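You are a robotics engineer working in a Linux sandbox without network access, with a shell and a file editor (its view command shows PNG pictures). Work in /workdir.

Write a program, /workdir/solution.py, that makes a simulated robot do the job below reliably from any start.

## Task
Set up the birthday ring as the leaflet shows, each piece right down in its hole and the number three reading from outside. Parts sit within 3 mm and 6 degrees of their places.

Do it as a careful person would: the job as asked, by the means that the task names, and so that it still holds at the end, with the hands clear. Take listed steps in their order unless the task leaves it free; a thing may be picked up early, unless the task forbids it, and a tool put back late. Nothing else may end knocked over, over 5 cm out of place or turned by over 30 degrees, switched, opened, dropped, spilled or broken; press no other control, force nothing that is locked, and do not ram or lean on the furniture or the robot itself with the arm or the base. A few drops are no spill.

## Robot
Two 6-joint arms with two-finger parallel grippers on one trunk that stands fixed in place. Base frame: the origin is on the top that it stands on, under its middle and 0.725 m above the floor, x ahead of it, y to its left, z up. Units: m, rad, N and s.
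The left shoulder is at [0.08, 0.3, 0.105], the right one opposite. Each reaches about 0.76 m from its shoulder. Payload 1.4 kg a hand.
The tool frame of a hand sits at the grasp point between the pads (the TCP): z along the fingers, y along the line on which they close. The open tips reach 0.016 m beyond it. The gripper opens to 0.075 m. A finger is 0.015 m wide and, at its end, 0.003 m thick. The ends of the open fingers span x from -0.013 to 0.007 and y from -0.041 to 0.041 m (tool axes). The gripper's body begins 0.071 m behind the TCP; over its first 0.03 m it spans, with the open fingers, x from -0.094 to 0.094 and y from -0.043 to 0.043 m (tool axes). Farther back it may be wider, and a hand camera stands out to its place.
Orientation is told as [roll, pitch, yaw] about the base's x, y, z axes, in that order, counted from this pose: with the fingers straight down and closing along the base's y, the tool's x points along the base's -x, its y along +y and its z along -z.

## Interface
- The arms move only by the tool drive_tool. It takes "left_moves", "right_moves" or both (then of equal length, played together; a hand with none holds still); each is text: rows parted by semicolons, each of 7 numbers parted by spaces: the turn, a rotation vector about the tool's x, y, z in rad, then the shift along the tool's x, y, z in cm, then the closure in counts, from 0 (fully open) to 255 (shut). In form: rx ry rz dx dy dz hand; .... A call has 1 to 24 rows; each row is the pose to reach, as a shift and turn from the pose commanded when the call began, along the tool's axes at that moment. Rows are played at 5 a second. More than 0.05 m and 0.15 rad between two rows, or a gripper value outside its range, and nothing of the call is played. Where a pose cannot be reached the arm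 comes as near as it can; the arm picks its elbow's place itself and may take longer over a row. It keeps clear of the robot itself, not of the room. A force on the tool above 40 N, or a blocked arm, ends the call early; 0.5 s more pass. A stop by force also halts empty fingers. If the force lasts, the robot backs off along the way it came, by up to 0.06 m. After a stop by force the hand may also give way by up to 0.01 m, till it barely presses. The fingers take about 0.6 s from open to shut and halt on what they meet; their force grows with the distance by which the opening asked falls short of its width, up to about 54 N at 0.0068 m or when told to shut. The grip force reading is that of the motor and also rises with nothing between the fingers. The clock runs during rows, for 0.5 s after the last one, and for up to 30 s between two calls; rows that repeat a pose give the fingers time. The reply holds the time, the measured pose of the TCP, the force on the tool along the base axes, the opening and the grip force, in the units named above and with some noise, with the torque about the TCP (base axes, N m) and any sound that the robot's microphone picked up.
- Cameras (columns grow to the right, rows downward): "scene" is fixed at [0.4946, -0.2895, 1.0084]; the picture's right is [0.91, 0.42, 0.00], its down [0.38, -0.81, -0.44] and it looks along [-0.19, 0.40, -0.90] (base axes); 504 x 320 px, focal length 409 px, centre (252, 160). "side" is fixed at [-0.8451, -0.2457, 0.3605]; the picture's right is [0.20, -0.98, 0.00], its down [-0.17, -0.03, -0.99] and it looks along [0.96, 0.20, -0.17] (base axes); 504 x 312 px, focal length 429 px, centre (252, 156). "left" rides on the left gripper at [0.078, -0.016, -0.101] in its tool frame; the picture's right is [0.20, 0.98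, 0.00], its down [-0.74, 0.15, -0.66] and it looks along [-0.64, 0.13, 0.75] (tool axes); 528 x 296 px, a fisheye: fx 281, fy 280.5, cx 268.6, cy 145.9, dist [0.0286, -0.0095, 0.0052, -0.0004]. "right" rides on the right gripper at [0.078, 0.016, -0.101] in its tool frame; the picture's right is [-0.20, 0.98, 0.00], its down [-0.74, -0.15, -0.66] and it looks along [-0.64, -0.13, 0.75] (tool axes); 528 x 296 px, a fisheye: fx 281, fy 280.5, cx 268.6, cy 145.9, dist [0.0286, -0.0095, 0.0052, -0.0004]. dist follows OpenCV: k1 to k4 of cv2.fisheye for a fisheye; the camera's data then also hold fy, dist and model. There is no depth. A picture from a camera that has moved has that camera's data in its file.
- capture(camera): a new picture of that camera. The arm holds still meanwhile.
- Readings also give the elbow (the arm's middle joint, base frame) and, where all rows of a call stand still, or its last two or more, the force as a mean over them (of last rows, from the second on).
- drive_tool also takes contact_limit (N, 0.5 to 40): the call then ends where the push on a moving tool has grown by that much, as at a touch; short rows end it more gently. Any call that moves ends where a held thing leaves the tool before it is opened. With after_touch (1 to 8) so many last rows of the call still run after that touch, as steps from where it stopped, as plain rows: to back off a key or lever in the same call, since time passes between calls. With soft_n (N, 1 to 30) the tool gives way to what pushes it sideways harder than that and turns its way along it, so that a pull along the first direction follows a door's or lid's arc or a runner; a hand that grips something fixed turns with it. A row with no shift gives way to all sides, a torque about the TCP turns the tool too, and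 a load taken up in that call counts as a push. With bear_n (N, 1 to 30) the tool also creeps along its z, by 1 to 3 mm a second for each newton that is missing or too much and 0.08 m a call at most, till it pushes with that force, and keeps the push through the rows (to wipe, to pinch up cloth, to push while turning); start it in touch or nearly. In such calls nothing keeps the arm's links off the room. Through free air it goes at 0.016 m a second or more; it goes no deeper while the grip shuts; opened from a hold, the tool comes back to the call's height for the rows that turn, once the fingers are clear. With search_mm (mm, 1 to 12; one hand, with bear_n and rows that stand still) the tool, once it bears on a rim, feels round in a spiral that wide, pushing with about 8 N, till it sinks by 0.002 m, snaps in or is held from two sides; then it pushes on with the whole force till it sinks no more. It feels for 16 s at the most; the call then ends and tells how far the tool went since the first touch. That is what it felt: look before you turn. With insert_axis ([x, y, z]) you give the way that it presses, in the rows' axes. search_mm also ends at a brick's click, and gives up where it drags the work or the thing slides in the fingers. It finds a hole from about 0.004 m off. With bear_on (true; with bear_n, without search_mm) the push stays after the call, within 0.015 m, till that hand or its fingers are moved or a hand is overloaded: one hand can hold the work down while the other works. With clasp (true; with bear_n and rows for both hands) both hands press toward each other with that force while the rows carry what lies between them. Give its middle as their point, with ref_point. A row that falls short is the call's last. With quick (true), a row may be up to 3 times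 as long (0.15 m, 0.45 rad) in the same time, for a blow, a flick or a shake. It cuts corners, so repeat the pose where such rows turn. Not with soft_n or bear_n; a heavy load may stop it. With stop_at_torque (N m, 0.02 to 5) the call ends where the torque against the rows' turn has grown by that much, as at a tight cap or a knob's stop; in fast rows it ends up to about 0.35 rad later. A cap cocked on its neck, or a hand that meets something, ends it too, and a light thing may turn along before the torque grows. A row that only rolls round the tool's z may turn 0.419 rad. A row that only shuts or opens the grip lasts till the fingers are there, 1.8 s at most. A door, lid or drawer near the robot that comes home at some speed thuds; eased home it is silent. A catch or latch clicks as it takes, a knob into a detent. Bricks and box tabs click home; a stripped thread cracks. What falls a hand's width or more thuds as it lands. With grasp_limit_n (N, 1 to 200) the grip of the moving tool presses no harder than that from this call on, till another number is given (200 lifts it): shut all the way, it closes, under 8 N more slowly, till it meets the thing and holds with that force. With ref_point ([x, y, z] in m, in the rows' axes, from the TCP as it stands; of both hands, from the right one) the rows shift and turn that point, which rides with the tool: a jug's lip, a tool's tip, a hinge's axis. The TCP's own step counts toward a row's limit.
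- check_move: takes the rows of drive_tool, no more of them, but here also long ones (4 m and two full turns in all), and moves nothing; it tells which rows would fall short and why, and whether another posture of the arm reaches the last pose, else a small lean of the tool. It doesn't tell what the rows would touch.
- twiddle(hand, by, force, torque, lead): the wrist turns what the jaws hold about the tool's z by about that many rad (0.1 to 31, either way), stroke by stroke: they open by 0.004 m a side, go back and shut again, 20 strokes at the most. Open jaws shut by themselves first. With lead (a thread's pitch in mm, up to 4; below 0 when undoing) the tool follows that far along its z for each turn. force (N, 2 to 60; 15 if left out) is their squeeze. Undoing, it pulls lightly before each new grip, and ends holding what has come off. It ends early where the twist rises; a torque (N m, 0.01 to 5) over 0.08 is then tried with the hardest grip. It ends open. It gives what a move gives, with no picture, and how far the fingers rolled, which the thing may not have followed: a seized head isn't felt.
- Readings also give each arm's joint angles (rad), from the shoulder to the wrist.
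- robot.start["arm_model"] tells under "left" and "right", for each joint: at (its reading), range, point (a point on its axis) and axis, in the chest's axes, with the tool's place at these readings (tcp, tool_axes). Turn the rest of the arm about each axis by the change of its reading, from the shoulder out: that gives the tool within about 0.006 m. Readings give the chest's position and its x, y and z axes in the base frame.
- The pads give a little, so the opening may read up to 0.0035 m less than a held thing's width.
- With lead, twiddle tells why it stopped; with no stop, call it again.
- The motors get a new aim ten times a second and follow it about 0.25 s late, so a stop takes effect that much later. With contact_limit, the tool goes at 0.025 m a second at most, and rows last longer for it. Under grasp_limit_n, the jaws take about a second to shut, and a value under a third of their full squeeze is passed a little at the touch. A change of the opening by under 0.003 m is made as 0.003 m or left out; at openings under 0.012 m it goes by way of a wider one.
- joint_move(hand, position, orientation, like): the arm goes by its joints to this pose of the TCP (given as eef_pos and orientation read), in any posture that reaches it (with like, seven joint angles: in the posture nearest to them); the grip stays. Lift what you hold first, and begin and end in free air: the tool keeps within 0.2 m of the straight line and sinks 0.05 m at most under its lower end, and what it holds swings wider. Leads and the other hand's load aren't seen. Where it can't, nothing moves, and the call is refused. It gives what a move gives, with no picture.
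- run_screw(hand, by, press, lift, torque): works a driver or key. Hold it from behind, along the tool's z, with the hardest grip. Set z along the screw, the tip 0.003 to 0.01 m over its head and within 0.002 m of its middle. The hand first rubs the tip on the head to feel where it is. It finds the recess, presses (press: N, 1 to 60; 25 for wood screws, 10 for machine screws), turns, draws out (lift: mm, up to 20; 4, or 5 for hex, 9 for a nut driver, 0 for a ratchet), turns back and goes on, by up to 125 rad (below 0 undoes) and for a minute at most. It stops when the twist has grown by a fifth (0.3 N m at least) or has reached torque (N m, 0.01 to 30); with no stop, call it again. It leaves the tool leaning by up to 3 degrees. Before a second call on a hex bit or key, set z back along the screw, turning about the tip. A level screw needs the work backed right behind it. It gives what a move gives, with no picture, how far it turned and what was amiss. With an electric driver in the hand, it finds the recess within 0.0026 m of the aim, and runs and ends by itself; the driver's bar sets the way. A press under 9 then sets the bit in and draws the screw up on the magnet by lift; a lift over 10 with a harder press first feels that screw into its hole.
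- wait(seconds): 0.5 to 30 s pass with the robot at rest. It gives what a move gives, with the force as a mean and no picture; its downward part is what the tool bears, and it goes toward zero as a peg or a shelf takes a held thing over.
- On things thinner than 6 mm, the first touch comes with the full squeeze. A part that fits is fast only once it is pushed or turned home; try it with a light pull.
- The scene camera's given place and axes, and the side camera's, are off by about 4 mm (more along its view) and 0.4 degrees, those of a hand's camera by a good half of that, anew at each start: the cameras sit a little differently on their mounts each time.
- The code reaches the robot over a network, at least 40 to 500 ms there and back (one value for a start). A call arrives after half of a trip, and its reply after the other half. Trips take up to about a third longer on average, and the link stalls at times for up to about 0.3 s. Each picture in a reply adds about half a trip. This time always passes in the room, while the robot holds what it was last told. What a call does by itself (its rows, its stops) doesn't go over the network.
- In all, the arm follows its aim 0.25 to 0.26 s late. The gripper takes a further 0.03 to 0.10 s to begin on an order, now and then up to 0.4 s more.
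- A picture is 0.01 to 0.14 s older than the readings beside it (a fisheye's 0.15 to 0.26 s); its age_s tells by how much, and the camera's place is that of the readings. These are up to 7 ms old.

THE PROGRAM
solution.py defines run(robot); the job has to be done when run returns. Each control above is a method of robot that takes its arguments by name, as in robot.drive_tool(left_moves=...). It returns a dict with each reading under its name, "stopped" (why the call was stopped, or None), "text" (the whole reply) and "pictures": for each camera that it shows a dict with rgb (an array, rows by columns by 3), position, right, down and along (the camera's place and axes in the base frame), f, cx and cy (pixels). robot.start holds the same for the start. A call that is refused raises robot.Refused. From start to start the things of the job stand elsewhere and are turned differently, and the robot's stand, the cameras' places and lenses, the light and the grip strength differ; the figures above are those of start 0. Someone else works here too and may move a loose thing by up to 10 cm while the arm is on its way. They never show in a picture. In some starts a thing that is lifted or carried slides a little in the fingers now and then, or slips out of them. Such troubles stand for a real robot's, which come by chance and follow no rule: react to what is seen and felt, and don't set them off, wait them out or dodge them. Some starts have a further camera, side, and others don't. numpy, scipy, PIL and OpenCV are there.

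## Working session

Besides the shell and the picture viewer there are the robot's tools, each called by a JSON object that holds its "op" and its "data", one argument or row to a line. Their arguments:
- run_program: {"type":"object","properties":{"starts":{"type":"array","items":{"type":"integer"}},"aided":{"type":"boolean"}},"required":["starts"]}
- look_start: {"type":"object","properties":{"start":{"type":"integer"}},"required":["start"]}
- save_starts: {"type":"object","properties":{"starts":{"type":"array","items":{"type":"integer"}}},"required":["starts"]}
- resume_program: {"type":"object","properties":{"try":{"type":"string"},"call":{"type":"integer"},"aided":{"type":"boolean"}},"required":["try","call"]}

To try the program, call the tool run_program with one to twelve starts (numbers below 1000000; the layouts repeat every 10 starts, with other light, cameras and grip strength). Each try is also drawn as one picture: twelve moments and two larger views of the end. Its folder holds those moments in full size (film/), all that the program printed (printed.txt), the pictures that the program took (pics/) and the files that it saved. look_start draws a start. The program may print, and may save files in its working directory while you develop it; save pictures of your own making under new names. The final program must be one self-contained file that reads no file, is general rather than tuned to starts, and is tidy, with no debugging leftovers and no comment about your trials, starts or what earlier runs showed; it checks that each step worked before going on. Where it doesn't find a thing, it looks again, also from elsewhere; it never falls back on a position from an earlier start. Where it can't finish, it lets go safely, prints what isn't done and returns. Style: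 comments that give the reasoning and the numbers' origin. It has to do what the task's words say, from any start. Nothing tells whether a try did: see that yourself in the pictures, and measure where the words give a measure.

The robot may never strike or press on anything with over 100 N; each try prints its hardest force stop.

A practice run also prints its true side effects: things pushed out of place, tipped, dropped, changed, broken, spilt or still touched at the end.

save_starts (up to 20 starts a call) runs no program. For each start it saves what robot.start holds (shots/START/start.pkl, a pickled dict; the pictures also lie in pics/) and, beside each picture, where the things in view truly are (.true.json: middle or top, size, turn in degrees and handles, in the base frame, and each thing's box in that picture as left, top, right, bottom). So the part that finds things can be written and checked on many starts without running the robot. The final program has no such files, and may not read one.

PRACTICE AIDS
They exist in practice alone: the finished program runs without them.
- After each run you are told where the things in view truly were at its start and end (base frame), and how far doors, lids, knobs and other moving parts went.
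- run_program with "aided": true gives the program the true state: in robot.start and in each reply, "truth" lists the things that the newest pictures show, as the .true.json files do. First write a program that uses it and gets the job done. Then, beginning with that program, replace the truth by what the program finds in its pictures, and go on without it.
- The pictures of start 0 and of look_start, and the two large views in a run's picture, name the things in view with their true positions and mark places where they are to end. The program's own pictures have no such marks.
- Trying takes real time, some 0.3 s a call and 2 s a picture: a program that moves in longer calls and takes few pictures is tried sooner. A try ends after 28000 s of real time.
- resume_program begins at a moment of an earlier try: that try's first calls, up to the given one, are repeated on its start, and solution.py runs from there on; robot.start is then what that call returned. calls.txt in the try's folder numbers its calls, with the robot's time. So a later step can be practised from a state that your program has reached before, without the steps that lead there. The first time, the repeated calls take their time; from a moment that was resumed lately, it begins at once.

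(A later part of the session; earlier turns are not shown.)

{"op": "run_program", "data": {
  "starts": [1,2]
}}

```text
start 1: the program ran to its end; ended at 243 s after 238 calls; force stops 0; side effects: none; picture: runs/010_start1/film.png
truly, at the start (base frame, m): birthday ring middle [0.308, 0.127, 0.01], turned -140.0 degrees; candle holder middle [0.515, 0.388, 0.02], turned -45.0 degrees; red birthday candle middle [0.496, 0.255, 0.051], turned -45.0 degrees; candle holder middle [0.477, 0.35, 0.02], turned -45.0 degrees; yellow birthday candle middle [0.572, 0.332, 0.051], turned -45.0 degrees; candle holder middle [0.439, 0.312, 0.02], turned -45.0 degrees; blue birthday candle middle [0.534, 0.293, 0.051], turned -45.0 degrees; wooden number three middle [0.137, -0.047, 0.043], turned -135.0 degrees; wooden fir tree middle [0.176, -0.008, 0.04], turned -135.0 degrees; wooden toadstool middle [0.1, -0.084, 0.037], turned -135.0 degrees; candle tray middle [0.506, 0.322, 0.009], turned -135.0 degrees; birthday ring leaflet middle [0.487, -0.151, 0.133], turned -133.0 degrees; figure tray middle [0.138, -0.046, 0.009], turned -135.0 degrees
truly, at the end (base frame, m): birthday ring middle [0.308, 0.127, 0.01], turned -140.0 degrees; candle holder middle [0.515, 0.388, 0.02], turned -45.0 degrees; red birthday candle middle [0.496, 0.255, 0.051], turned -45.0 degrees; candle holder middle [0.477, 0.35, 0.02], turned -45.0 degrees; yellow birthday candle middle [0.572, 0.332, 0.051], turned -45.0 degrees; candle holder middle [0.439, 0.312, 0.02], turned -45.0 degrees; blue birthday candle middle [0.534, 0.293, 0.051], turned -45.0 degrees; wooden number three middle [0.137, -0.047, 0.043], turned -135.0 degrees; wooden fir tree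 middle [0.176, -0.008, 0.04], turned -135.0 degrees; wooden toadstool middle [0.1, -0.084, 0.037], turned -135.0 degrees; candle tray middle [0.506, 0.322, 0.009], turned -135.0 degrees; birthday ring leaflet middle [0.487, -0.151, 0.133], turned -133.0 degrees; figure tray middle [0.138, -0.046, 0.009], turned -135.0 degrees
0. ] [[-0.5, 0.8], [-0.6, 0.6], [0.6, 0.1], [0.9, 0.5], [0.9, 0.5], [0.5, 0.3], [-0.3, 0.1]]
mode 1 calls 1 z -1.0 j2only 1 moved [-0.7 -1.4 -4.7] dev [ 0.  -1.4] path [ -1.4  -0.  -10. ] [[-0.4, -0.0], [-0.1, -0.1]]
mode 2 calls 8 z 1.3 j2only 1 moved [-0.5  0.2 -3.6] dev [0.1 0.2] path [ -1.5   0.  -10. ] [[0.2, 1.1], [0.5, 0.5], [0.5, 0.5], [0.5, 0.5], [0.5, -0.2], [-0.1, -0.3], [0.1, -0.5], [0.1, -0.5], [0.0, 0.2]]
mode 0 calls 5 z 0.2 j2only 0 moved [-2.3  0.1 -6.3] dev [-2.3  0.1] path [  0.   0. -10.] [[0.1, -0.5], [-0.2, -0.4], [-0.2, -0.4], [-0.1, 1.1], [-0.2, 0.9], [-0.3, -0.1]]
mode 1 calls 5 z -0.1 j2only 0 moved [ 0.1 -0.6 -3.5] dev [ 0.1 -0.6] path [  0.   0. -10.] [[-1.3, -0.2], [-0.5, -0.1], [-0.5, -0.1], [0.7, -0.7], [0.4, 0.5], [0.2, -0.2]]
mode 2 calls 8 z -0.8 j2only 0 moved [-0.9 -0.2 -6.8] dev [-0.9 -0.2] path [  0.   0. -10.] [[1.8, 0.8], [1.6, 0.2], [0.1, 1.0], [-0.5, 0.8], [-0.5, 0.1], [-0.5, -0.3], [-0.4, 0.0], [-0.4, 0.0], [-0.3, -0.1]]
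mode 0 calls 12 z 0.2 j2only 1 moved [ 2.  -0.3 -3.7] dev [ 2.5 -0.3] path [ -1.3  -0.  -10. ] [[-1.4, 0.0], [-0.6, 0.3], [-0.4, 0.4], [0.2, 0.3], [0.2, 0.4], [0.2, -0.3], [0.2, -0.3], [0.1, 0.3], [0.5, 0.8], [0.6, 0.4], [0.5, 0.1], [0.5, 0.1]]
mode 1 calls 2 z -1.0 j2only 1 moved [-0.9 -0.2 -5.3] dev [ 0.2 -0.2] path [ -2.   0. -10.] [[0.5, -0.0], [0.4, -0.8], [0.3, 0.2]]
mode 2 calls 14 z -1.2 j2only 1 moved [-1.4 -0.9 -5.7] dev [-0.4 -0.9] path [ -1.8  -0.  -10. ] [[-1.6, 1.0], [-0.7, 0.2], [-0.7, 0.2], [-0.7, 0.2], [-1.1, 0.2], [-1.4, -0.2], [-1.4, -0.3], [-1.4, -0.3], [-0.2, -0.6], [0.1, -0.6], [-0.2, 0.3], [-0.1, 0.4]]
mode 0 calls 1 z 0.4 j2only 0 moved [-0.6 -1.1 -5.1] dev [-0.6 -1.1] path [  0.   0. -10.] [[-0.7, -0.1], [0.1, 0.1]]
mode 1 calls 1 z -0.2 j2only 0 moved [-1.2 -0.8 -5.2] dev [-1.2 -0.8] path [  0.   0. -10.] [[-0.5, 1.0], [0.3, 0.2]]
mode 2 calls 2 z -0.3 j2only 0 moved [-0.5 -0.  -6.4] dev [-0.5 -0. ] path [  0.   0. -10.] [[0.6, -0.2], [0.5, -0.2], [-0.2, -0.0]]
mode 0 calls 6 z 0.2 j2only 1 moved [-0.9 -1.  -5.6] dev [-0. -1.] path [ -1.5  -0.  -10. ] [[-1.0, 0.2], [-0.7, 0.2], [0.4, 0.0], [0.4, 0.0], [0.4, 0.0], [0.4, 0.0], [0.3, 0.0]]
mode 1 calls 1 z 0.4 j2only 1 moved [ 0.5 -0.9 -6.3] dev [ 1.7 -0.9] path [ -1.9  -0.  -10. ] [[0.3, 0.6], [0.1, -0.1]]
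mode 2 calls 9 z 1.0 j2only 1 moved [ 0.3  0.3 -4.9] dev [1.2 0.3] path [ -2.  -0. -10.] [[-0.6, -0.8], [-0.7, -0.9], [-0.3, -0.4], [-0.3, -0.4], [-0.3, -0.4], [0.1, 0.8], [0.7, 0.7], [0.5, 0.5], [0.3, 0.9], [0.0, -0.2]]

start 2: the program ran to its end; ended at 231 s after 211 calls; force stops 0; side effects: none; picture: runs/010_start2/film.png
truly, at the start (base frame, m): birthday ring middle [0.257, 0.083, 0.01], turned -135.0 degrees; candle holder middle [0.461, 0.359, 0.02], turned -31.0 degrees; red birthday candle middle [0.474, 0.225, 0.051], turned -31.0 degrees; candle holder middle [0.433, 0.313, 0.02], turned -31.0 degrees; yellow birthday candle middle [0.529, 0.318, 0.051], turned -31.0 degrees; candle holder middle [0.405, 0.266, 0.02], turned -31.0 degrees; blue birthday candle middle [0.502, 0.272, 0.051], turned -31.0 degrees; wooden number three middle [0.108, -0.087, 0.043], turned -134.0 degrees; wooden fir tree middle [0.147, -0.047, 0.04], turned -134.0 degrees; wooden toadstool middle [0.071, -0.125, 0.037], turned -134.0 degrees; candle tray middle [0.467, 0.292, 0.009], turned -121.0 degrees; figure tray middle [0.109, -0.086, 0.009], turned -134.0 degrees; birthday ring leaflet middle [0.57, -0.084, 0.133], turned -130.0 degrees
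truly, at the end (base frame, m): birthday ring middle [0.257, 0.083, 0.01], turned -135.0 degrees; candle holder middle [0.461, 0.359, 0.02], turned -31.0 degrees; red birthday candle middle [0.474, 0.225, 0.051], turned -31.0 degrees; candle holder middle [0.433, 0.313, 0.02], turned -31.0 degrees; yellow birthday candle middle [0.529, 0.318, 0.051], turned -31.0 degrees; candle holder middle [0.405, 0.266, 0.02], turned -31.0 degrees; blue birthday candle middle [0.502, 0.272, 0.051], turned -31.0 degrees; wooden number three middle [0.108, -0.087, 0.043], turned -134.0 degrees; wooden fir tree middle [0.147, -0.047, 0.04], turned -134.0 degrees; wooden toadstool middle [0.071, -0.125, 0.037], turned -134.0 degrees; candle tray middle [0.467, 0.292, 0.009], turned -121.0 degrees; figure tray middle [0.109, -0.086, 0.009], turned -134.0 degrees; birthday ring leaflet middle [0.57, -0.084, 0.133], turned -130.0 degrees
.4  0.5 -4.9] dev [0.2 0.5] path [ -1.3  -0.  -10. ] [[-0.2, -0.3], [-0.7, -0.3], [0.3, 0.1]]
mode 1 calls 3 z -0.3 j2only 1 moved [-0.7  0.7 -4.1] dev [-0.1  0.7] path [ -1.5  -0.  -10. ] [[-2.6, 0.3], [-1.1, 0.4], [-0.6, -0.5], [0.1, -0.1]]
mode 2 calls 9 z -1.4 j2only 1 moved [-1.5 -0.1 -3.6] dev [-1.  -0.1] path [ -1.4  -0.  -10. ] [[-1.1, 1.1], [-1.3, 0.9], [-0.6, -0.2], [-0.5, -0.1], [1.0, 0.8], [0.5, 0.7], [-0.8, -0.2], [-0.7, 0.3], [0.5, -0.1], [-0.1, 0.1]]
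mode 0 calls 1 z -0.8 j2only 0 moved [ 0.9 -0.4 -5.4] dev [ 0.9 -0.4] path [  0.   0. -10.] [[-0.7, -0.2], [-0.0, -0.2]]
mode 1 calls 1 z -1.2 j2only 0 moved [-0.3 -0.4 -6.3] dev [-0.3 -0.4] path [  0.   0. -10.] [[0.3, 0.5], [0.2, -0.1]]
mode 2 calls 12 z 1.3 j2only 0 moved [-4.5 -0.4 -5.1] dev [-4.5 -0.4] path [  0.   0. -10.] [[-0.1, 0.9], [0.5, 0.8], [0.4, 0.3], [0.6, -0.4], [0.7, -0.4], [-1.2, -0.3], [-1.2, -0.1], [-2.2, 0.1], [-2.3, 0.2], [-2.0, 0.4], [-2.1, -0.2], [-1.8, -0.6]]
mode 0 calls 3 z -0.1 j2only 1 moved [ 0.   0.1 -5.2] dev [0.7 0.1] path [ -1.3  -0.  -10. ] [[-0.3, 0.3], [-0.4, 0.3], [0.2, 0.3], [-0.0, -0.1]]
mode 1 calls 0 z -2.2 j2only 1 moved [-1.4 -0.  -7.3] dev [-0. -0.] path [ -1.9   0.  -10. ] [[-0.3, 0.2]]
mode 2 calls 24 z 0.2 j2only 1 moved [-0.  -1.2 -5.7] dev [ 1.  -1.2] path [ -1.9  -0.  -10. ] [[0.1, -0.9], [-0.2, -0.8], [-0.3, -0.7], [-0.4, -0.8], [-1.5, 0.4], [-1.5, 0.2], [-1.0, 0.1], [0.6, -0.8], [0.7, -0.4], [0.6, -0.8], [0.4, -0.1], [0.4, -0.1]]
mode 0 calls 2 z -0.2 j2only 0 moved [-0.2  0.7 -5. ] dev [-0.2  0.7] path [  0.   0. -10.] [[0.5, 0.7], [0.4, 0.6], [0.3, 0.2]]
mode 1 calls 9 z 1.0 j2only 0 moved [ 0.3  0.1 -4.2] dev [0.3 0.1] path [  0.   0. -10.] [[0.8, -0.5], [0.2, -0.3], [0.0, 0.5], [-0.1, 0.6], [-0.6, 0.2], [-0.6, -0.3], [-0.0, 0.3], [-0.0, 0.3], [0.5, -0.4], [0.3, -0.1]]
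mode 2 calls 1 z 0.2 j2only 0 moved [-0.1  0.7 -4.9] dev [-0.1  0.7] path [  0.   0. -10.] [[-0.7, -0.1], [0.3, 0.1]]
mode 0 calls 8 z 1.1 j2only 1 moved [ 0.2  0.8 -3. ] dev [0.7 0.8] path [ -1.6  -0.  -10. ] [[-1.3, -0.5], [-0.6, -0.1], [-0.6, -0.1], [0.4, 0.2], [0.4, 0.2], [0.3, -0.3], [0.4, -0.4], [0.3, 0.3], [0.2, -0.2]]
mode 1 calls 1 z -1.2 j2only 1 moved [-0.6 -0.3 -4.4] dev [ 0.2 -0.3] path [ -1.9   0.  -10. ] [[0.4, -0.1], [0.1, -0.0]]
mode 2 calls 10 z 1.4 j2only 1 moved [-0.6  1.5 -3.9] dev [0.2 1.5] path [ -2.  -0. -10.] [[-1.1, 0.7], [-0.8, -0.0], [0.8, -0.5], [0.8, -0.4], [0.4, 0.7], [0.4, 0.7], [0.4, 0.4], [-0.3, -0.7], [-0.7, 0.1], [-0.6, 0.3], [0.3, -0.1]]
```

```bash
cd /workdir && sort runs/010_start1/printed.txt | cut -c1-230;  sort runs/010_start2/printed.txt | cut -c1-110
```

```text
mode 0 calls 1 z 0.4 j2only 0 moved [-0.6 -1.1 -5.1] dev [-0.6 -1.1] path [  0.   0. -10.] [[-0.7, -0.1], [0.1, 0.1]]
mode 0 calls 12 z 0.2 j2only 1 moved [ 2.  -0.3 -3.7] dev [ 2.5 -0.3] path [ -1.3  -0.  -10. ] [[-1.4, 0.0], [-0.6, 0.3], [-0.4, 0.4], [0.2, 0.3], [0.2, 0.4], [0.2, -0.3], [0.2, -0.3], [0.1, 0.3], [0.5, 0.8], [0.6, 0.4], [0.5, 0.1
mode 0 calls 12 z 0.7 j2only 1 moved [-0.3 -0.3 -2.2] dev [-0.  -0.3] path [ -1.3  -0.  -10. ] [[-0.4, 0.7], [-0.5, 0.7], [-0.2, 0.7], [0.9, -0.0], [0.7, -0.6], [-1.0, -0.2], [-0.6, -0.6], [-0.0, 0.3], [-0.0, 0.3], [0.0, -0.7], [0
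mode 0 calls 16 z 0.7 j2only 0 moved [ 0.8  0.4 -3.8] dev [0.8 0.4] path [  0.   0. -10.] [[-2.2, 1.2], [-1.3, 0.1], [-0.7, 0.1], [1.0, -0.3], [1.0, -0.2], [0.9, -0.1], [0.5, -0.0], [0.4, -0.1], [0.4, -0.1], [0.4, -0.1], [-0.9, -0
mode 0 calls 2 z -0.5 j2only 0 moved [-0.3 -0.3 -5.4] dev [-0.3 -0.3] path [  0.   0. -10.] [[0.6, 1.4], [0.4, 1.2], [0.1, -0.2]]
mode 0 calls 5 z 0.2 j2only 0 moved [-2.3  0.1 -6.3] dev [-2.3  0.1] path [  0.   0. -10.] [[0.1, -0.5], [-0.2, -0.4], [-0.2, -0.4], [-0.1, 1.1], [-0.2, 0.9], [-0.3, -0.1]]
mode 0 calls 6 z 0.1 j2only 1 moved [-0.1  0.8 -5.4] dev [0.5 0.8] path [ -1.3  -0.  -10. ] [[-0.5, 0.8], [-0.6, 0.6], [0.6, 0.1], [0.9, 0.5], [0.9, 0.5], [0.5, 0.3], [-0.3, 0.1]]
mode 0 calls 6 z 0.2 j2only 1 moved [-0.9 -1.  -5.6] dev [-0. -1.] path [ -1.5  -0.  -10. ] [[-1.0, 0.2], [-0.7, 0.2], [0.4, 0.0], [0.4, 0.0], [0.4, 0.0], [0.4, 0.0], [0.3, 0.0]]
mode 1 calls 1 z -0.2 j2only 0 moved [-1.2 -0.8 -5.2] dev [-1.2 -0.8] path [  0.   0. -10.] [[-0.5, 1.0], [0.3, 0.2]]
mode 1 calls 1 z -1.0 j2only 1 moved [-0.7 -1.4 -4.7] dev [ 0.  -1.4] path [ -1.4  -0.  -10. ] [[-0.4, -0.0], [-0.1, -0.1]]
mode 1 calls 1 z 0.4 j2only 1 moved [ 0.5 -0.9 -6.3] dev [ 1.7 -0.9] path [ -1.9  -0.  -10. ] [[0.3, 0.6], [0.1, -0.1]]
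mode 1 calls 16 z 2.8 j2only 0 moved [-0.8  0.4 -3.1] dev [-0.8  0.4] path [  0.   0. -10.] [[-0.2, -0.6], [-0.1, -0.5], [-0.1, -0.5], [0.1, -0.4], [-0.0, -0.4], [-0.0, -0.4], [-0.0, -0.4], [-0.7, 0.4], [-1.0, 0.4], [-0.8, 0.7], [
mode 1 calls 2 z -0.7 j2only 0 moved [-0.1  0.3 -4.8] dev [-0.1  0.3] path [  0.   0. -10.] [[-0.7, -1.8], [-0.2, -0.5], [0.1, 0.0]]
mode 1 calls 2 z -1.0 j2only 1 moved [-0.9 -0.2 -5.3] dev [ 0.2 -0.2] path [ -2.   0. -10.] [[0.5, -0.0], [0.4, -0.8], [0.3, 0.2]]
mode 1 calls 2 z -2.6 j2only 1 moved [-1.   0.7 -4.8] dev [-0.4  0.7] path [ -1.3  -0.  -10. ] [[-0.8, 1.3], [-0.2, 0.6], [-0.2, -0.0]]
mode 1 calls 5 z -0.1 j2only 0 moved [ 0.1 -0.6 -3.5] dev [ 0.1 -0.6] path [  0.   0. -10.] [[-1.3, -0.2], [-0.5, -0.1], [-0.5, -0.1], [0.7, -0.7], [0.4, 0.5], [0.2, -0.2]]
mode 2 calls 14 z -1.2 j2only 1 moved [-1.4 -0.9 -5.7] dev [-0.4 -0.9] path [ -1.8  -0.  -10. ] [[-1.6, 1.0], [-0.7, 0.2], [-0.7, 0.2], [-0.7, 0.2], [-1.1, 0.2], [-1.4, -0.2], [-1.4, -0.3], [-1.4, -0.3], [-0.2, -0.6], [0.1, -0.6],
mode 2 calls 2 z -0.3 j2only 0 moved [-0.5 -0.  -6.4] dev [-0.5 -0. ] path [  0.   0. -10.] [[0.6, -0.2], [0.5, -0.2], [-0.2, -0.0]]
mode 2 calls 2 z 0.1 j2only 0 moved [-1.1 -0.3 -5.7] dev [-1.1 -0.3] path [  0.   0. -10.] [[-1.2, -0.3], [0.5, -0.0], [0.3, -0.0]]
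mode 2 calls 4 z -0.5 j2only 1 moved [-0.5  0.6 -5.4] dev [0.6 0.6] path [ -1.9  -0.  -10. ] [[0.0, 0.3], [0.1, 0.4], [0.1, 0.4], [0.1, 0.4], [-0.1, -0.2]]
mode 2 calls 5 z 0.2 j2only 0 moved [-0.1  0.3 -6.8] dev [-0.1  0.3] path [  0.   0. -10.] [[-0.2, 0.5], [-0.5, 0.1], [-0.5, 0.1], [-0.4, -0.5], [-0.4, -0.6], [-0.1, -0.2]]
mode 2 calls 8 z -0.8 j2only 0 moved [-0.9 -0.2 -6.8] dev [-0.9 -0.2] path [  0.   0. -10.] [[1.8, 0.8], [1.6, 0.2], [0.1, 1.0], [-0.5, 0.8], [-0.5, 0.1], [-0.5, -0.3], [-0.4, 0.0], [-0.4, 0.0], [-0.3, -0.1]]
mode 2 calls 8 z 1.3 j2only 1 moved [-0.5  0.2 -3.6] dev [0.1 0.2] path [ -1.5   0.  -10. ] [[0.2, 1.1], [0.5, 0.5], [0.5, 0.5], [0.5, 0.5], [0.5, -0.2], [-0.1, -0.3], [0.1, -0.5], [0.1, -0.5], [0.0, 0.2]]
mode 2 calls 9 z 1.0 j2only 1 moved [ 0.3  0.3 -4.9] dev [1.2 0.3] path [ -2.  -0. -10.] [[-0.6, -0.8], [-0.7, -0.9], [-0.3, -0.4], [-0.3, -0.4], [-0.3, -0.4], [0.1, 0.8], [0.7, 0.7], [0.5, 0.5], [0.3, 0.9], [0.0, -0.2]]
mode 0 calls 1 z -0.8 j2only 0 moved [ 0.9 -0.4 -5.4] dev [ 0.9 -0.4] path [  0.   0. -10.] [[-0.7, -0.2], [-0
mode 0 calls 2 z -0.2 j2only 0 moved [-0.2  0.7 -5. ] dev [-0.2  0.7] path [  0.   0. -10.] [[0.5, 0.7], [0.4,
mode 0 calls 2 z 0.1 j2only 0 moved [-1.4 -0.1 -5.6] dev [-1.4 -0.1] path [  0.   0. -10.] [[-0.4, 0.7], [-0.8
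mode 0 calls 2 z 0.6 j2only 1 moved [-0.4  0.5 -4.9] dev [0.2 0.5] path [ -1.3  -0.  -10. ] [[-0.2, -0.3], [-0
mode 0 calls 3 z -0.1 j2only 1 moved [ 0.   0.1 -5.2] dev [0.7 0.1] path [ -1.3  -0.  -10. ] [[-0.3, 0.3], [-0
mode 0 calls 5 z 0.4 j2only 1 moved [ 0.5  0.  -3.7] dev [1. 0.] path [ -1.3   0.  -10. ] [[0.2, 0.6], [0.4, 0
mode 0 calls 8 z -0.0 j2only 0 moved [-0.4  0.1 -5. ] dev [-0.4  0.1] path [  0.   0. -10.] [[-0.6, 0.2], [-0.
mode 0 calls 8 z 1.1 j2only 1 moved [ 0.2  0.8 -3. ] dev [0.7 0.8] path [ -1.6  -0.  -10. ] [[-1.3, -0.5], [-0
mode 1 calls 0 z -0.7 j2only 0 moved [ 0.3 -1.  -4.8] dev [ 0.3 -1. ] path [  0.   0. -10.] [[-0.1, 0.2]]
mode 1 calls 0 z -0.9 j2only 0 moved [-0.  -0.3 -5.4] dev [-0.  -0.3] path [  0.   0. -10.] [[-0.2, -0.2]]
mode 1 calls 0 z -2.2 j2only 1 moved [-1.4 -0.  -7.3] dev [-0. -0.] path [ -1.9   0.  -10. ] [[-0.3, 0.2]]
mode 1 calls 0 z -2.8 j2only 1 moved [-0.7 -0.3 -6.5] dev [ 0.1 -0.3] path [ -1.3   0.  -10. ] [[-0.1, -0.1]]
mode 1 calls 1 z -1.2 j2only 0 moved [-0.3 -0.4 -6.3] dev [-0.3 -0.4] path [  0.   0. -10.] [[0.3, 0.5], [0.2,
mode 1 calls 1 z -1.2 j2only 1 moved [-0.6 -0.3 -4.4] dev [ 0.2 -0.3] path [ -1.9   0.  -10. ] [[0.4, -0.1], [
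mode 1 calls 3 z -0.3 j2only 1 moved [-0.7  0.7 -4.1] dev [-0.1  0.7] path [ -1.5  -0.  -10. ] [[-2.6, 0.3], [
mode 1 calls 9 z 1.0 j2only 0 moved [ 0.3  0.1 -4.2] dev [0.3 0.1] path [  0.   0. -10.] [[0.8, -0.5], [0.2, -
mode 2 calls 0 z -1.0 j2only 1 moved [-1.4 -0.6 -6.9] dev [-0.1 -0.6] path [ -1.9   0.  -10. ] [[0.2, 0.2]]
mode 2 calls 1 z 0.2 j2only 0 moved [-0.1  0.7 -4.9] dev [-0.1  0.7] path [  0.   0. -10.] [[-0.7, -0.1], [0.3
mode 2 calls 10 z 1.4 j2only 1 moved [-0.6  1.5 -3.9] dev [0.2 1.5] path [ -2.  -0. -10.] [[-1.1, 0.7], [-0.8,
mode 2 calls 12 z 1.3 j2only 0 moved [-4.5 -0.4 -5.1] dev [-4.5 -0.4] path [  0.   0. -10.] [[-0.1, 0.9], [0.5
mode 2 calls 24 z 0.2 j2only 1 moved [-0.  -1.2 -5.7] dev [ 1.  -1.2] path [ -1.9  -0.  -10. ] [[0.1, -0.9], [
mode 2 calls 5 z 0.3 j2only 0 moved [-0.3  0.1 -5.4] dev [-0.3  0.1] path [  0.   0. -10.] [[0.6, 0.3], [0.2, 
mode 2 calls 8 z -0.1 j2only 0 moved [-0.7  0.4 -4.8] dev [-0.7  0.4] path [  0.   0. -10.] [[-0.6, 1.3], [-0.
mode 2 calls 9 z -1.4 j2only 1 moved [-1.5 -0.1 -3.6] dev [-1.  -0.1] path [ -1.4  -0.  -10. ] [[-1.1, 1.1], [
```

```bash
cd /workdir && ls -la . src dev && wc -l src/*.py && cat src/10_base.py
```

```text
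.:
total 72
drwxr-xr-x  9 agent agent  4096 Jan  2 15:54 .
drwxr-xr-x 22 root  root   4096 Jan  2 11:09 ..
drwxr-xr-x  2 agent agent  4096 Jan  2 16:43 dev
drwxr-xr-x  2 agent agent  4096 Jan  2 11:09 pics
drwxr-xr-x 18 agent agent  4096 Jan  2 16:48 runs
drwxr-xr-x 20 agent agent  4096 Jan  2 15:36 shots
-rw-r--r--  1 agent agent 33937 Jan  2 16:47 solution.py
drwxr-xr-x  2 agent agent  4096 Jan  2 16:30 src
drwxr-xr-x  3 agent agent  4096 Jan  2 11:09 start0
drwxr-xr-x  2 agent agent  4096 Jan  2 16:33 v

dev:
total 274940
drwxr-xr-x 2 agent agent      4096 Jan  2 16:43 .
drwxr-xr-x 9 agent agent      4096 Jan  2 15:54 ..
-rw-r--r-- 1 agent agent 281440863 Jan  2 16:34 OBS.pkl
-rw-r--r-- 1 agent agent      1286 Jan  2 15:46 a1.py
-rw-r--r-- 1 agent agent      1848 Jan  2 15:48 a2.py
-rw-r--r-- 1 agent agent      1266 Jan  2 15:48 a3.py
-rw-r--r-- 1 agent agent       540 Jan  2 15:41 cam.py
-rw-r--r-- 1 agent agent       574 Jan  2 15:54 devlog.py
-rw-r--r-- 1 agent agent      2654 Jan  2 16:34 dims.py
-rw-r--r-- 1 agent agent      1618 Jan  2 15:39 e1.py
-rw-r--r-- 1 agent agent      1534 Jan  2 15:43 e2.py
-rw-r--r-- 1 agent agent      1084 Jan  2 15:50 e3.py
-rw-r--r-- 1 agent agent      1621 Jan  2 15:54 e4.py
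-rw-r--r-- 1 agent agent      3046 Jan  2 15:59 e5.py
-rw-r--r-- 1 agent agent      7468 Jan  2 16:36 e6.py
-rw-r--r-- 1 agent agent      1611 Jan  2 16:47 e7.py
-rw-r--r-- 1 agent agent      4492 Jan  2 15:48 fit.py
-rw-r--r-- 1 agent agent       982 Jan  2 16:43 fr.py
-rw-r--r-- 1 agent agent      3228 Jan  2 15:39 lib.py
-rw-r--r-- 1 agent agent       785 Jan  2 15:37 mont.py
-rw-r--r-- 1 agent agent      1845 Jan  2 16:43 tools.py
-rw-r--r-- 1 agent agent      1454 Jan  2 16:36 truthcal.py

src:
total 52
drwxr-xr-x 2 agent agent 4096 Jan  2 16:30 .
drwxr-xr-x 9 agent agent 4096 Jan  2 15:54 ..
-rw-r--r-- 1 agent agent 7909 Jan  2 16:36 10_base.py
-rw-r--r-- 1 agent agent 3337 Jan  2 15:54 20_ring.py
-rw-r--r-- 1 agent agent 4774 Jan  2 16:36 25_shapes.py
-rw-r--r-- 1 agent agent 4987 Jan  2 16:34 27_fit.py
-rw-r--r-- 1 agent agent 1071 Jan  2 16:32 30_hand.py
-rw-r--r-- 1 agent agent 9674 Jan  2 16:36 40_arm.py
  213 src/10_base.py
   66 src/20_ring.py
   84 src/25_shapes.py
   90 src/27_fit.py
   26 src/30_hand.py
  197 src/40_arm.py
  676 total
import cv2
import numpy as np
from scipy.spatial.transform import Rotation

UP = np.array([0.0, 0.0, 1.0])
deg = np.radians


class Trouble(Exception):
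    """A step did not work; the text says what was seen or felt."""


# ---------------------------------------------------------------- geometry

def rot(vector):
    return cv2.Rodrigues(np.asarray(vector, float))[0]


def rotvec(matrix):
    return Rotation.from_matrix(matrix).as_rotvec()


def unit(v):
    return v / np.maximum(np.linalg.norm(v, axis=-1, keepdims=True), 1e-12)


def wrap(angle, period=2 * np.pi):
    return (angle + period / 2) % period - period / 2


def heading(angle):
    return np.array([np.cos(angle), np.sin(angle), 0.0])


def bearing(v):
    return np.arctan2(v[1], v[0])


def frame(position, axes=np.eye(3)):
    pose = np.eye(4)
    pose[:3, :3], pose[:3, 3] = axes, position
    return pose


def inv(pose):
    return frame(-pose[:3, :3].T @ pose[:3, 3], pose[:3, :3].T)


def apply(pose, points):
    return points @ pose[:3, :3].T + pose[:3, 3]


def nudge(step):
    """A small motion from its six numbers: the shift, then the turn."""
    return frame(step[:3], rot(step[3:]))


def gap(start, end):
    """The six numbers that lead from one pose to another, in the first one's axes."""
    between = inv(start) @ end
    return np.r_[between[:3, 3], rotvec(between[:3, :3])]


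def shifted(pose, by):
    return frame(by) @ pose


def upright(position, yaw=0.0):
    return frame(position, rot(yaw * UP))


def lean(pose):
    """The angle between a pose's z and the vertical."""
    return np.arccos(np.clip(pose[2, 2], -1, 1))


FINGERS_DOWN = np.diag([-1.0, 1.0, -1.0])


def hand_pose(position, yaw, tilt):
    """Fingers down and swung forward by tilt; forward is yaw, the camera is behind."""
    return frame(position, rot(yaw * UP) @ rot([0, -tilt, 0]) @ FINGERS_DOWN)


# ---------------------------------------------------------------- pictures

class View:
    """One picture with its lens and the best known pose of its camera."""

    def __init__(self, picture):
        self.lens = picture
        axes = np.array([picture["right"], picture["down"], picture["along"]]).T
        self.pose = frame(picture["position"], Rotation.from_matrix(axes).as_matrix())
        self.rgb = np.ascontiguousarray(picture["rgb"])
        self.height, self.width = self.rgb.shape[:2]
        # A lens blurs light, not grey values: edges keep their place only in linear light.
        self.light = cv2.GaussianBlur((self.rgb / np.float32(255)) ** 2.2, (0, 0), 0.6)
        self.tints = tint_maps(self.rgb)
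        self.free = np.ones((self.height, self.width), bool)     # not hidden by the hand
        self.fisheye = picture.get("model") == "fisheye"
        self.focal = np.array([picture["f"], picture.get("fy", picture["f"])])
        self.centre = np.array([picture["cx"], picture["cy"]]) - 0.5

    def bend(self, angle):
        k, square = self.lens["dist"], angle * angle
        return angle * (1 + square * (k[0] + square * (k[1] + square * (k[2] + square * k[3]))))

    def pixel(self, local):
        """Pixels of points given in the camera's own axes."""
        if self.fisheye:
            radius = np.maximum(np.hypot(local[..., 0], local[..., 1]), 1e-9)
            scale = self.bend(np.minimum(np.arctan2(radius, local[..., 2]), 1.6)) / radius
        else:
            scale = 1 / np.maximum(local[..., 2], 1e-3)
        return local[..., :2] * scale[..., None] * self.focal + self.centre

    def project(self, points):
        return self.pixel(apply(inv(self.pose), points))

    def on_level(self, pixels, height):
        """Where the rays through these pixels meet a level plane."""
        flat = (np.asarray(pixels, float) - self.centre) / self.focal
        if self.fisheye:
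            radius = np.maximum(np.linalg.norm(flat, axis=-1, keepdims=True), 1e-9)
            angle = radius.copy()
            for _ in range(4):
                angle += radius - self.bend(angle)
            ray = np.concatenate([flat / radius * np.sin(angle), np.cos(angle)], -1)
        else:
            ray = np.concatenate([flat, np.ones_like(flat[..., :1])], -1)
        ray = ray @ self.pose[:3, :3].T
        eye = self.pose[:3, 3]
        return eye + ray * (height - eye[2]) / np.minimum(ray[..., 2:], -1e-3)

    def shows(self, pixels, free=None):
        column, row = np.round(pixels[..., 0]).astype(int), np.round(pixels[..., 1]).astype(int)
        inside = (column > 1) & (column < self.width - 2) & (row > 1) & (row < self.height - 2)
        free = self.free if free is None else free
        return inside & free[row.clip(0, self.height - 1), column.clip(0, self.width - 1)]


def sample(image, pixels):
    """Bilinear values of a picture at a two-dimensional array of pixels."""
    return cv2.remap(image, pixels.astype(np.float32), None, cv2.INTER_LINEAR,
                     borderMode=cv2.BORDER_REPLICATE)


def hull_mask(view, pixel_sets, grow=0):
    """The pixels that the convex hulls of these point sets cover."""
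    mask = np.zeros((view.height, view.width), np.uint8)
    for pixels in pixel_sets:
        hull = cv2.convexHull(np.round(pixels.clip(-2000, 2000) * 16).astype(np.int32))
        cv2.fillConvexPoly(mask, hull, 1, shift=4)
    if grow:
        mask = cv2.dilate(mask, cv2.getStructuringElement(cv2.MORPH_ELLIPSE, (2 * grow + 1,) * 2))
    return mask > 0


def profiles(view, pixels, normals, reach):
    """Colours across an outline, at half-pixel steps from inside to outside."""
    steps = np.arange(-reach - 1.5, reach + 1.51, 0.5)
    line = pixels[:, None] + steps[None, :, None] * normals[:, None]
    along = np.c_[-normals[:, 1], normals[:, 0]][:, None] * 0.7
    return steps, sum(sample(view.light, line + k * along) for k in (-1, 0, 1)) / 3


def peak(steps, strength, rank=None):
    """Place (to a fraction of a step) and height of each row's best local maximum."""
    middle = strength[:, 1:-1]
    is_peak = (middle >= strength[:, :-2]) & (middle >= strength[:, 2:])
    rank = middle if rank is None else rank[:, 1:-1]
    best = np.argmax(np.where(is_peak, rank, -np.inf), axis=1)
    rows = np.arange(len(best))
    a, b, c = (strength[rows, best + k] for k in range(3))
    fraction = np.clip(0.5 * (a - c) / np.minimum(a - 2 * b + c, -1e-9), -1, 1)
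    return steps[best + 1] + 0.5 * fraction, np.where(is_peak[rows, best], b, 0.0)


# Edge errors run along an outline together, so an edge point counts as this uncertain (px),
# about three times its own scatter.
EDGE_NOISE = 0.6


def fit_to_edges(view, pose, points, edges, normals, prior, stiffness, tolerance):
    """Move a body's pose (camera axes) till its outline points lie on the edges found.

    The prior pose pulls with the given 6 x 6 information. Gives the pose, what the edges
    alone tell about it (information) and the remaining distances in pixels.
    """
    def distances(at):
        return np.sum((view.pixel(apply(at, points)) - edges) * normals, axis=1)

    information = np.zeros((6, 6))
    for _ in range(4):
        miss = distances(pose)
        slope = np.array([distances(pose @ nudge(1e-5 * e)) - miss for e in np.eye(6)]).T / 1e-5
        weight = 1 / (1 + (miss / tolerance) ** 2) / max(EDGE_NOISE, tolerance) ** 2
        information = slope.T @ (slope * weight[:, None])
        pull = slope.T @ (weight * miss) + stiffness @ gap(prior, pose)
        pose = pose @ nudge(-np.linalg.solve(information + stiffness, pull))
    return pose, information, distances(pose)


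def spread(*sigmas):
    """Information matrix of independent uncertainties."""
    return np.diag(1 / np.array(sigmas, float) ** 2)


def about(point, information):
    """The same information, where it was meant for shifts of this point and turns about it."""
    lever = np.eye(6)
    lever[:3, 3:] = -np.cross(np.eye(3), point)
    return lever.T @ information @ lever
```

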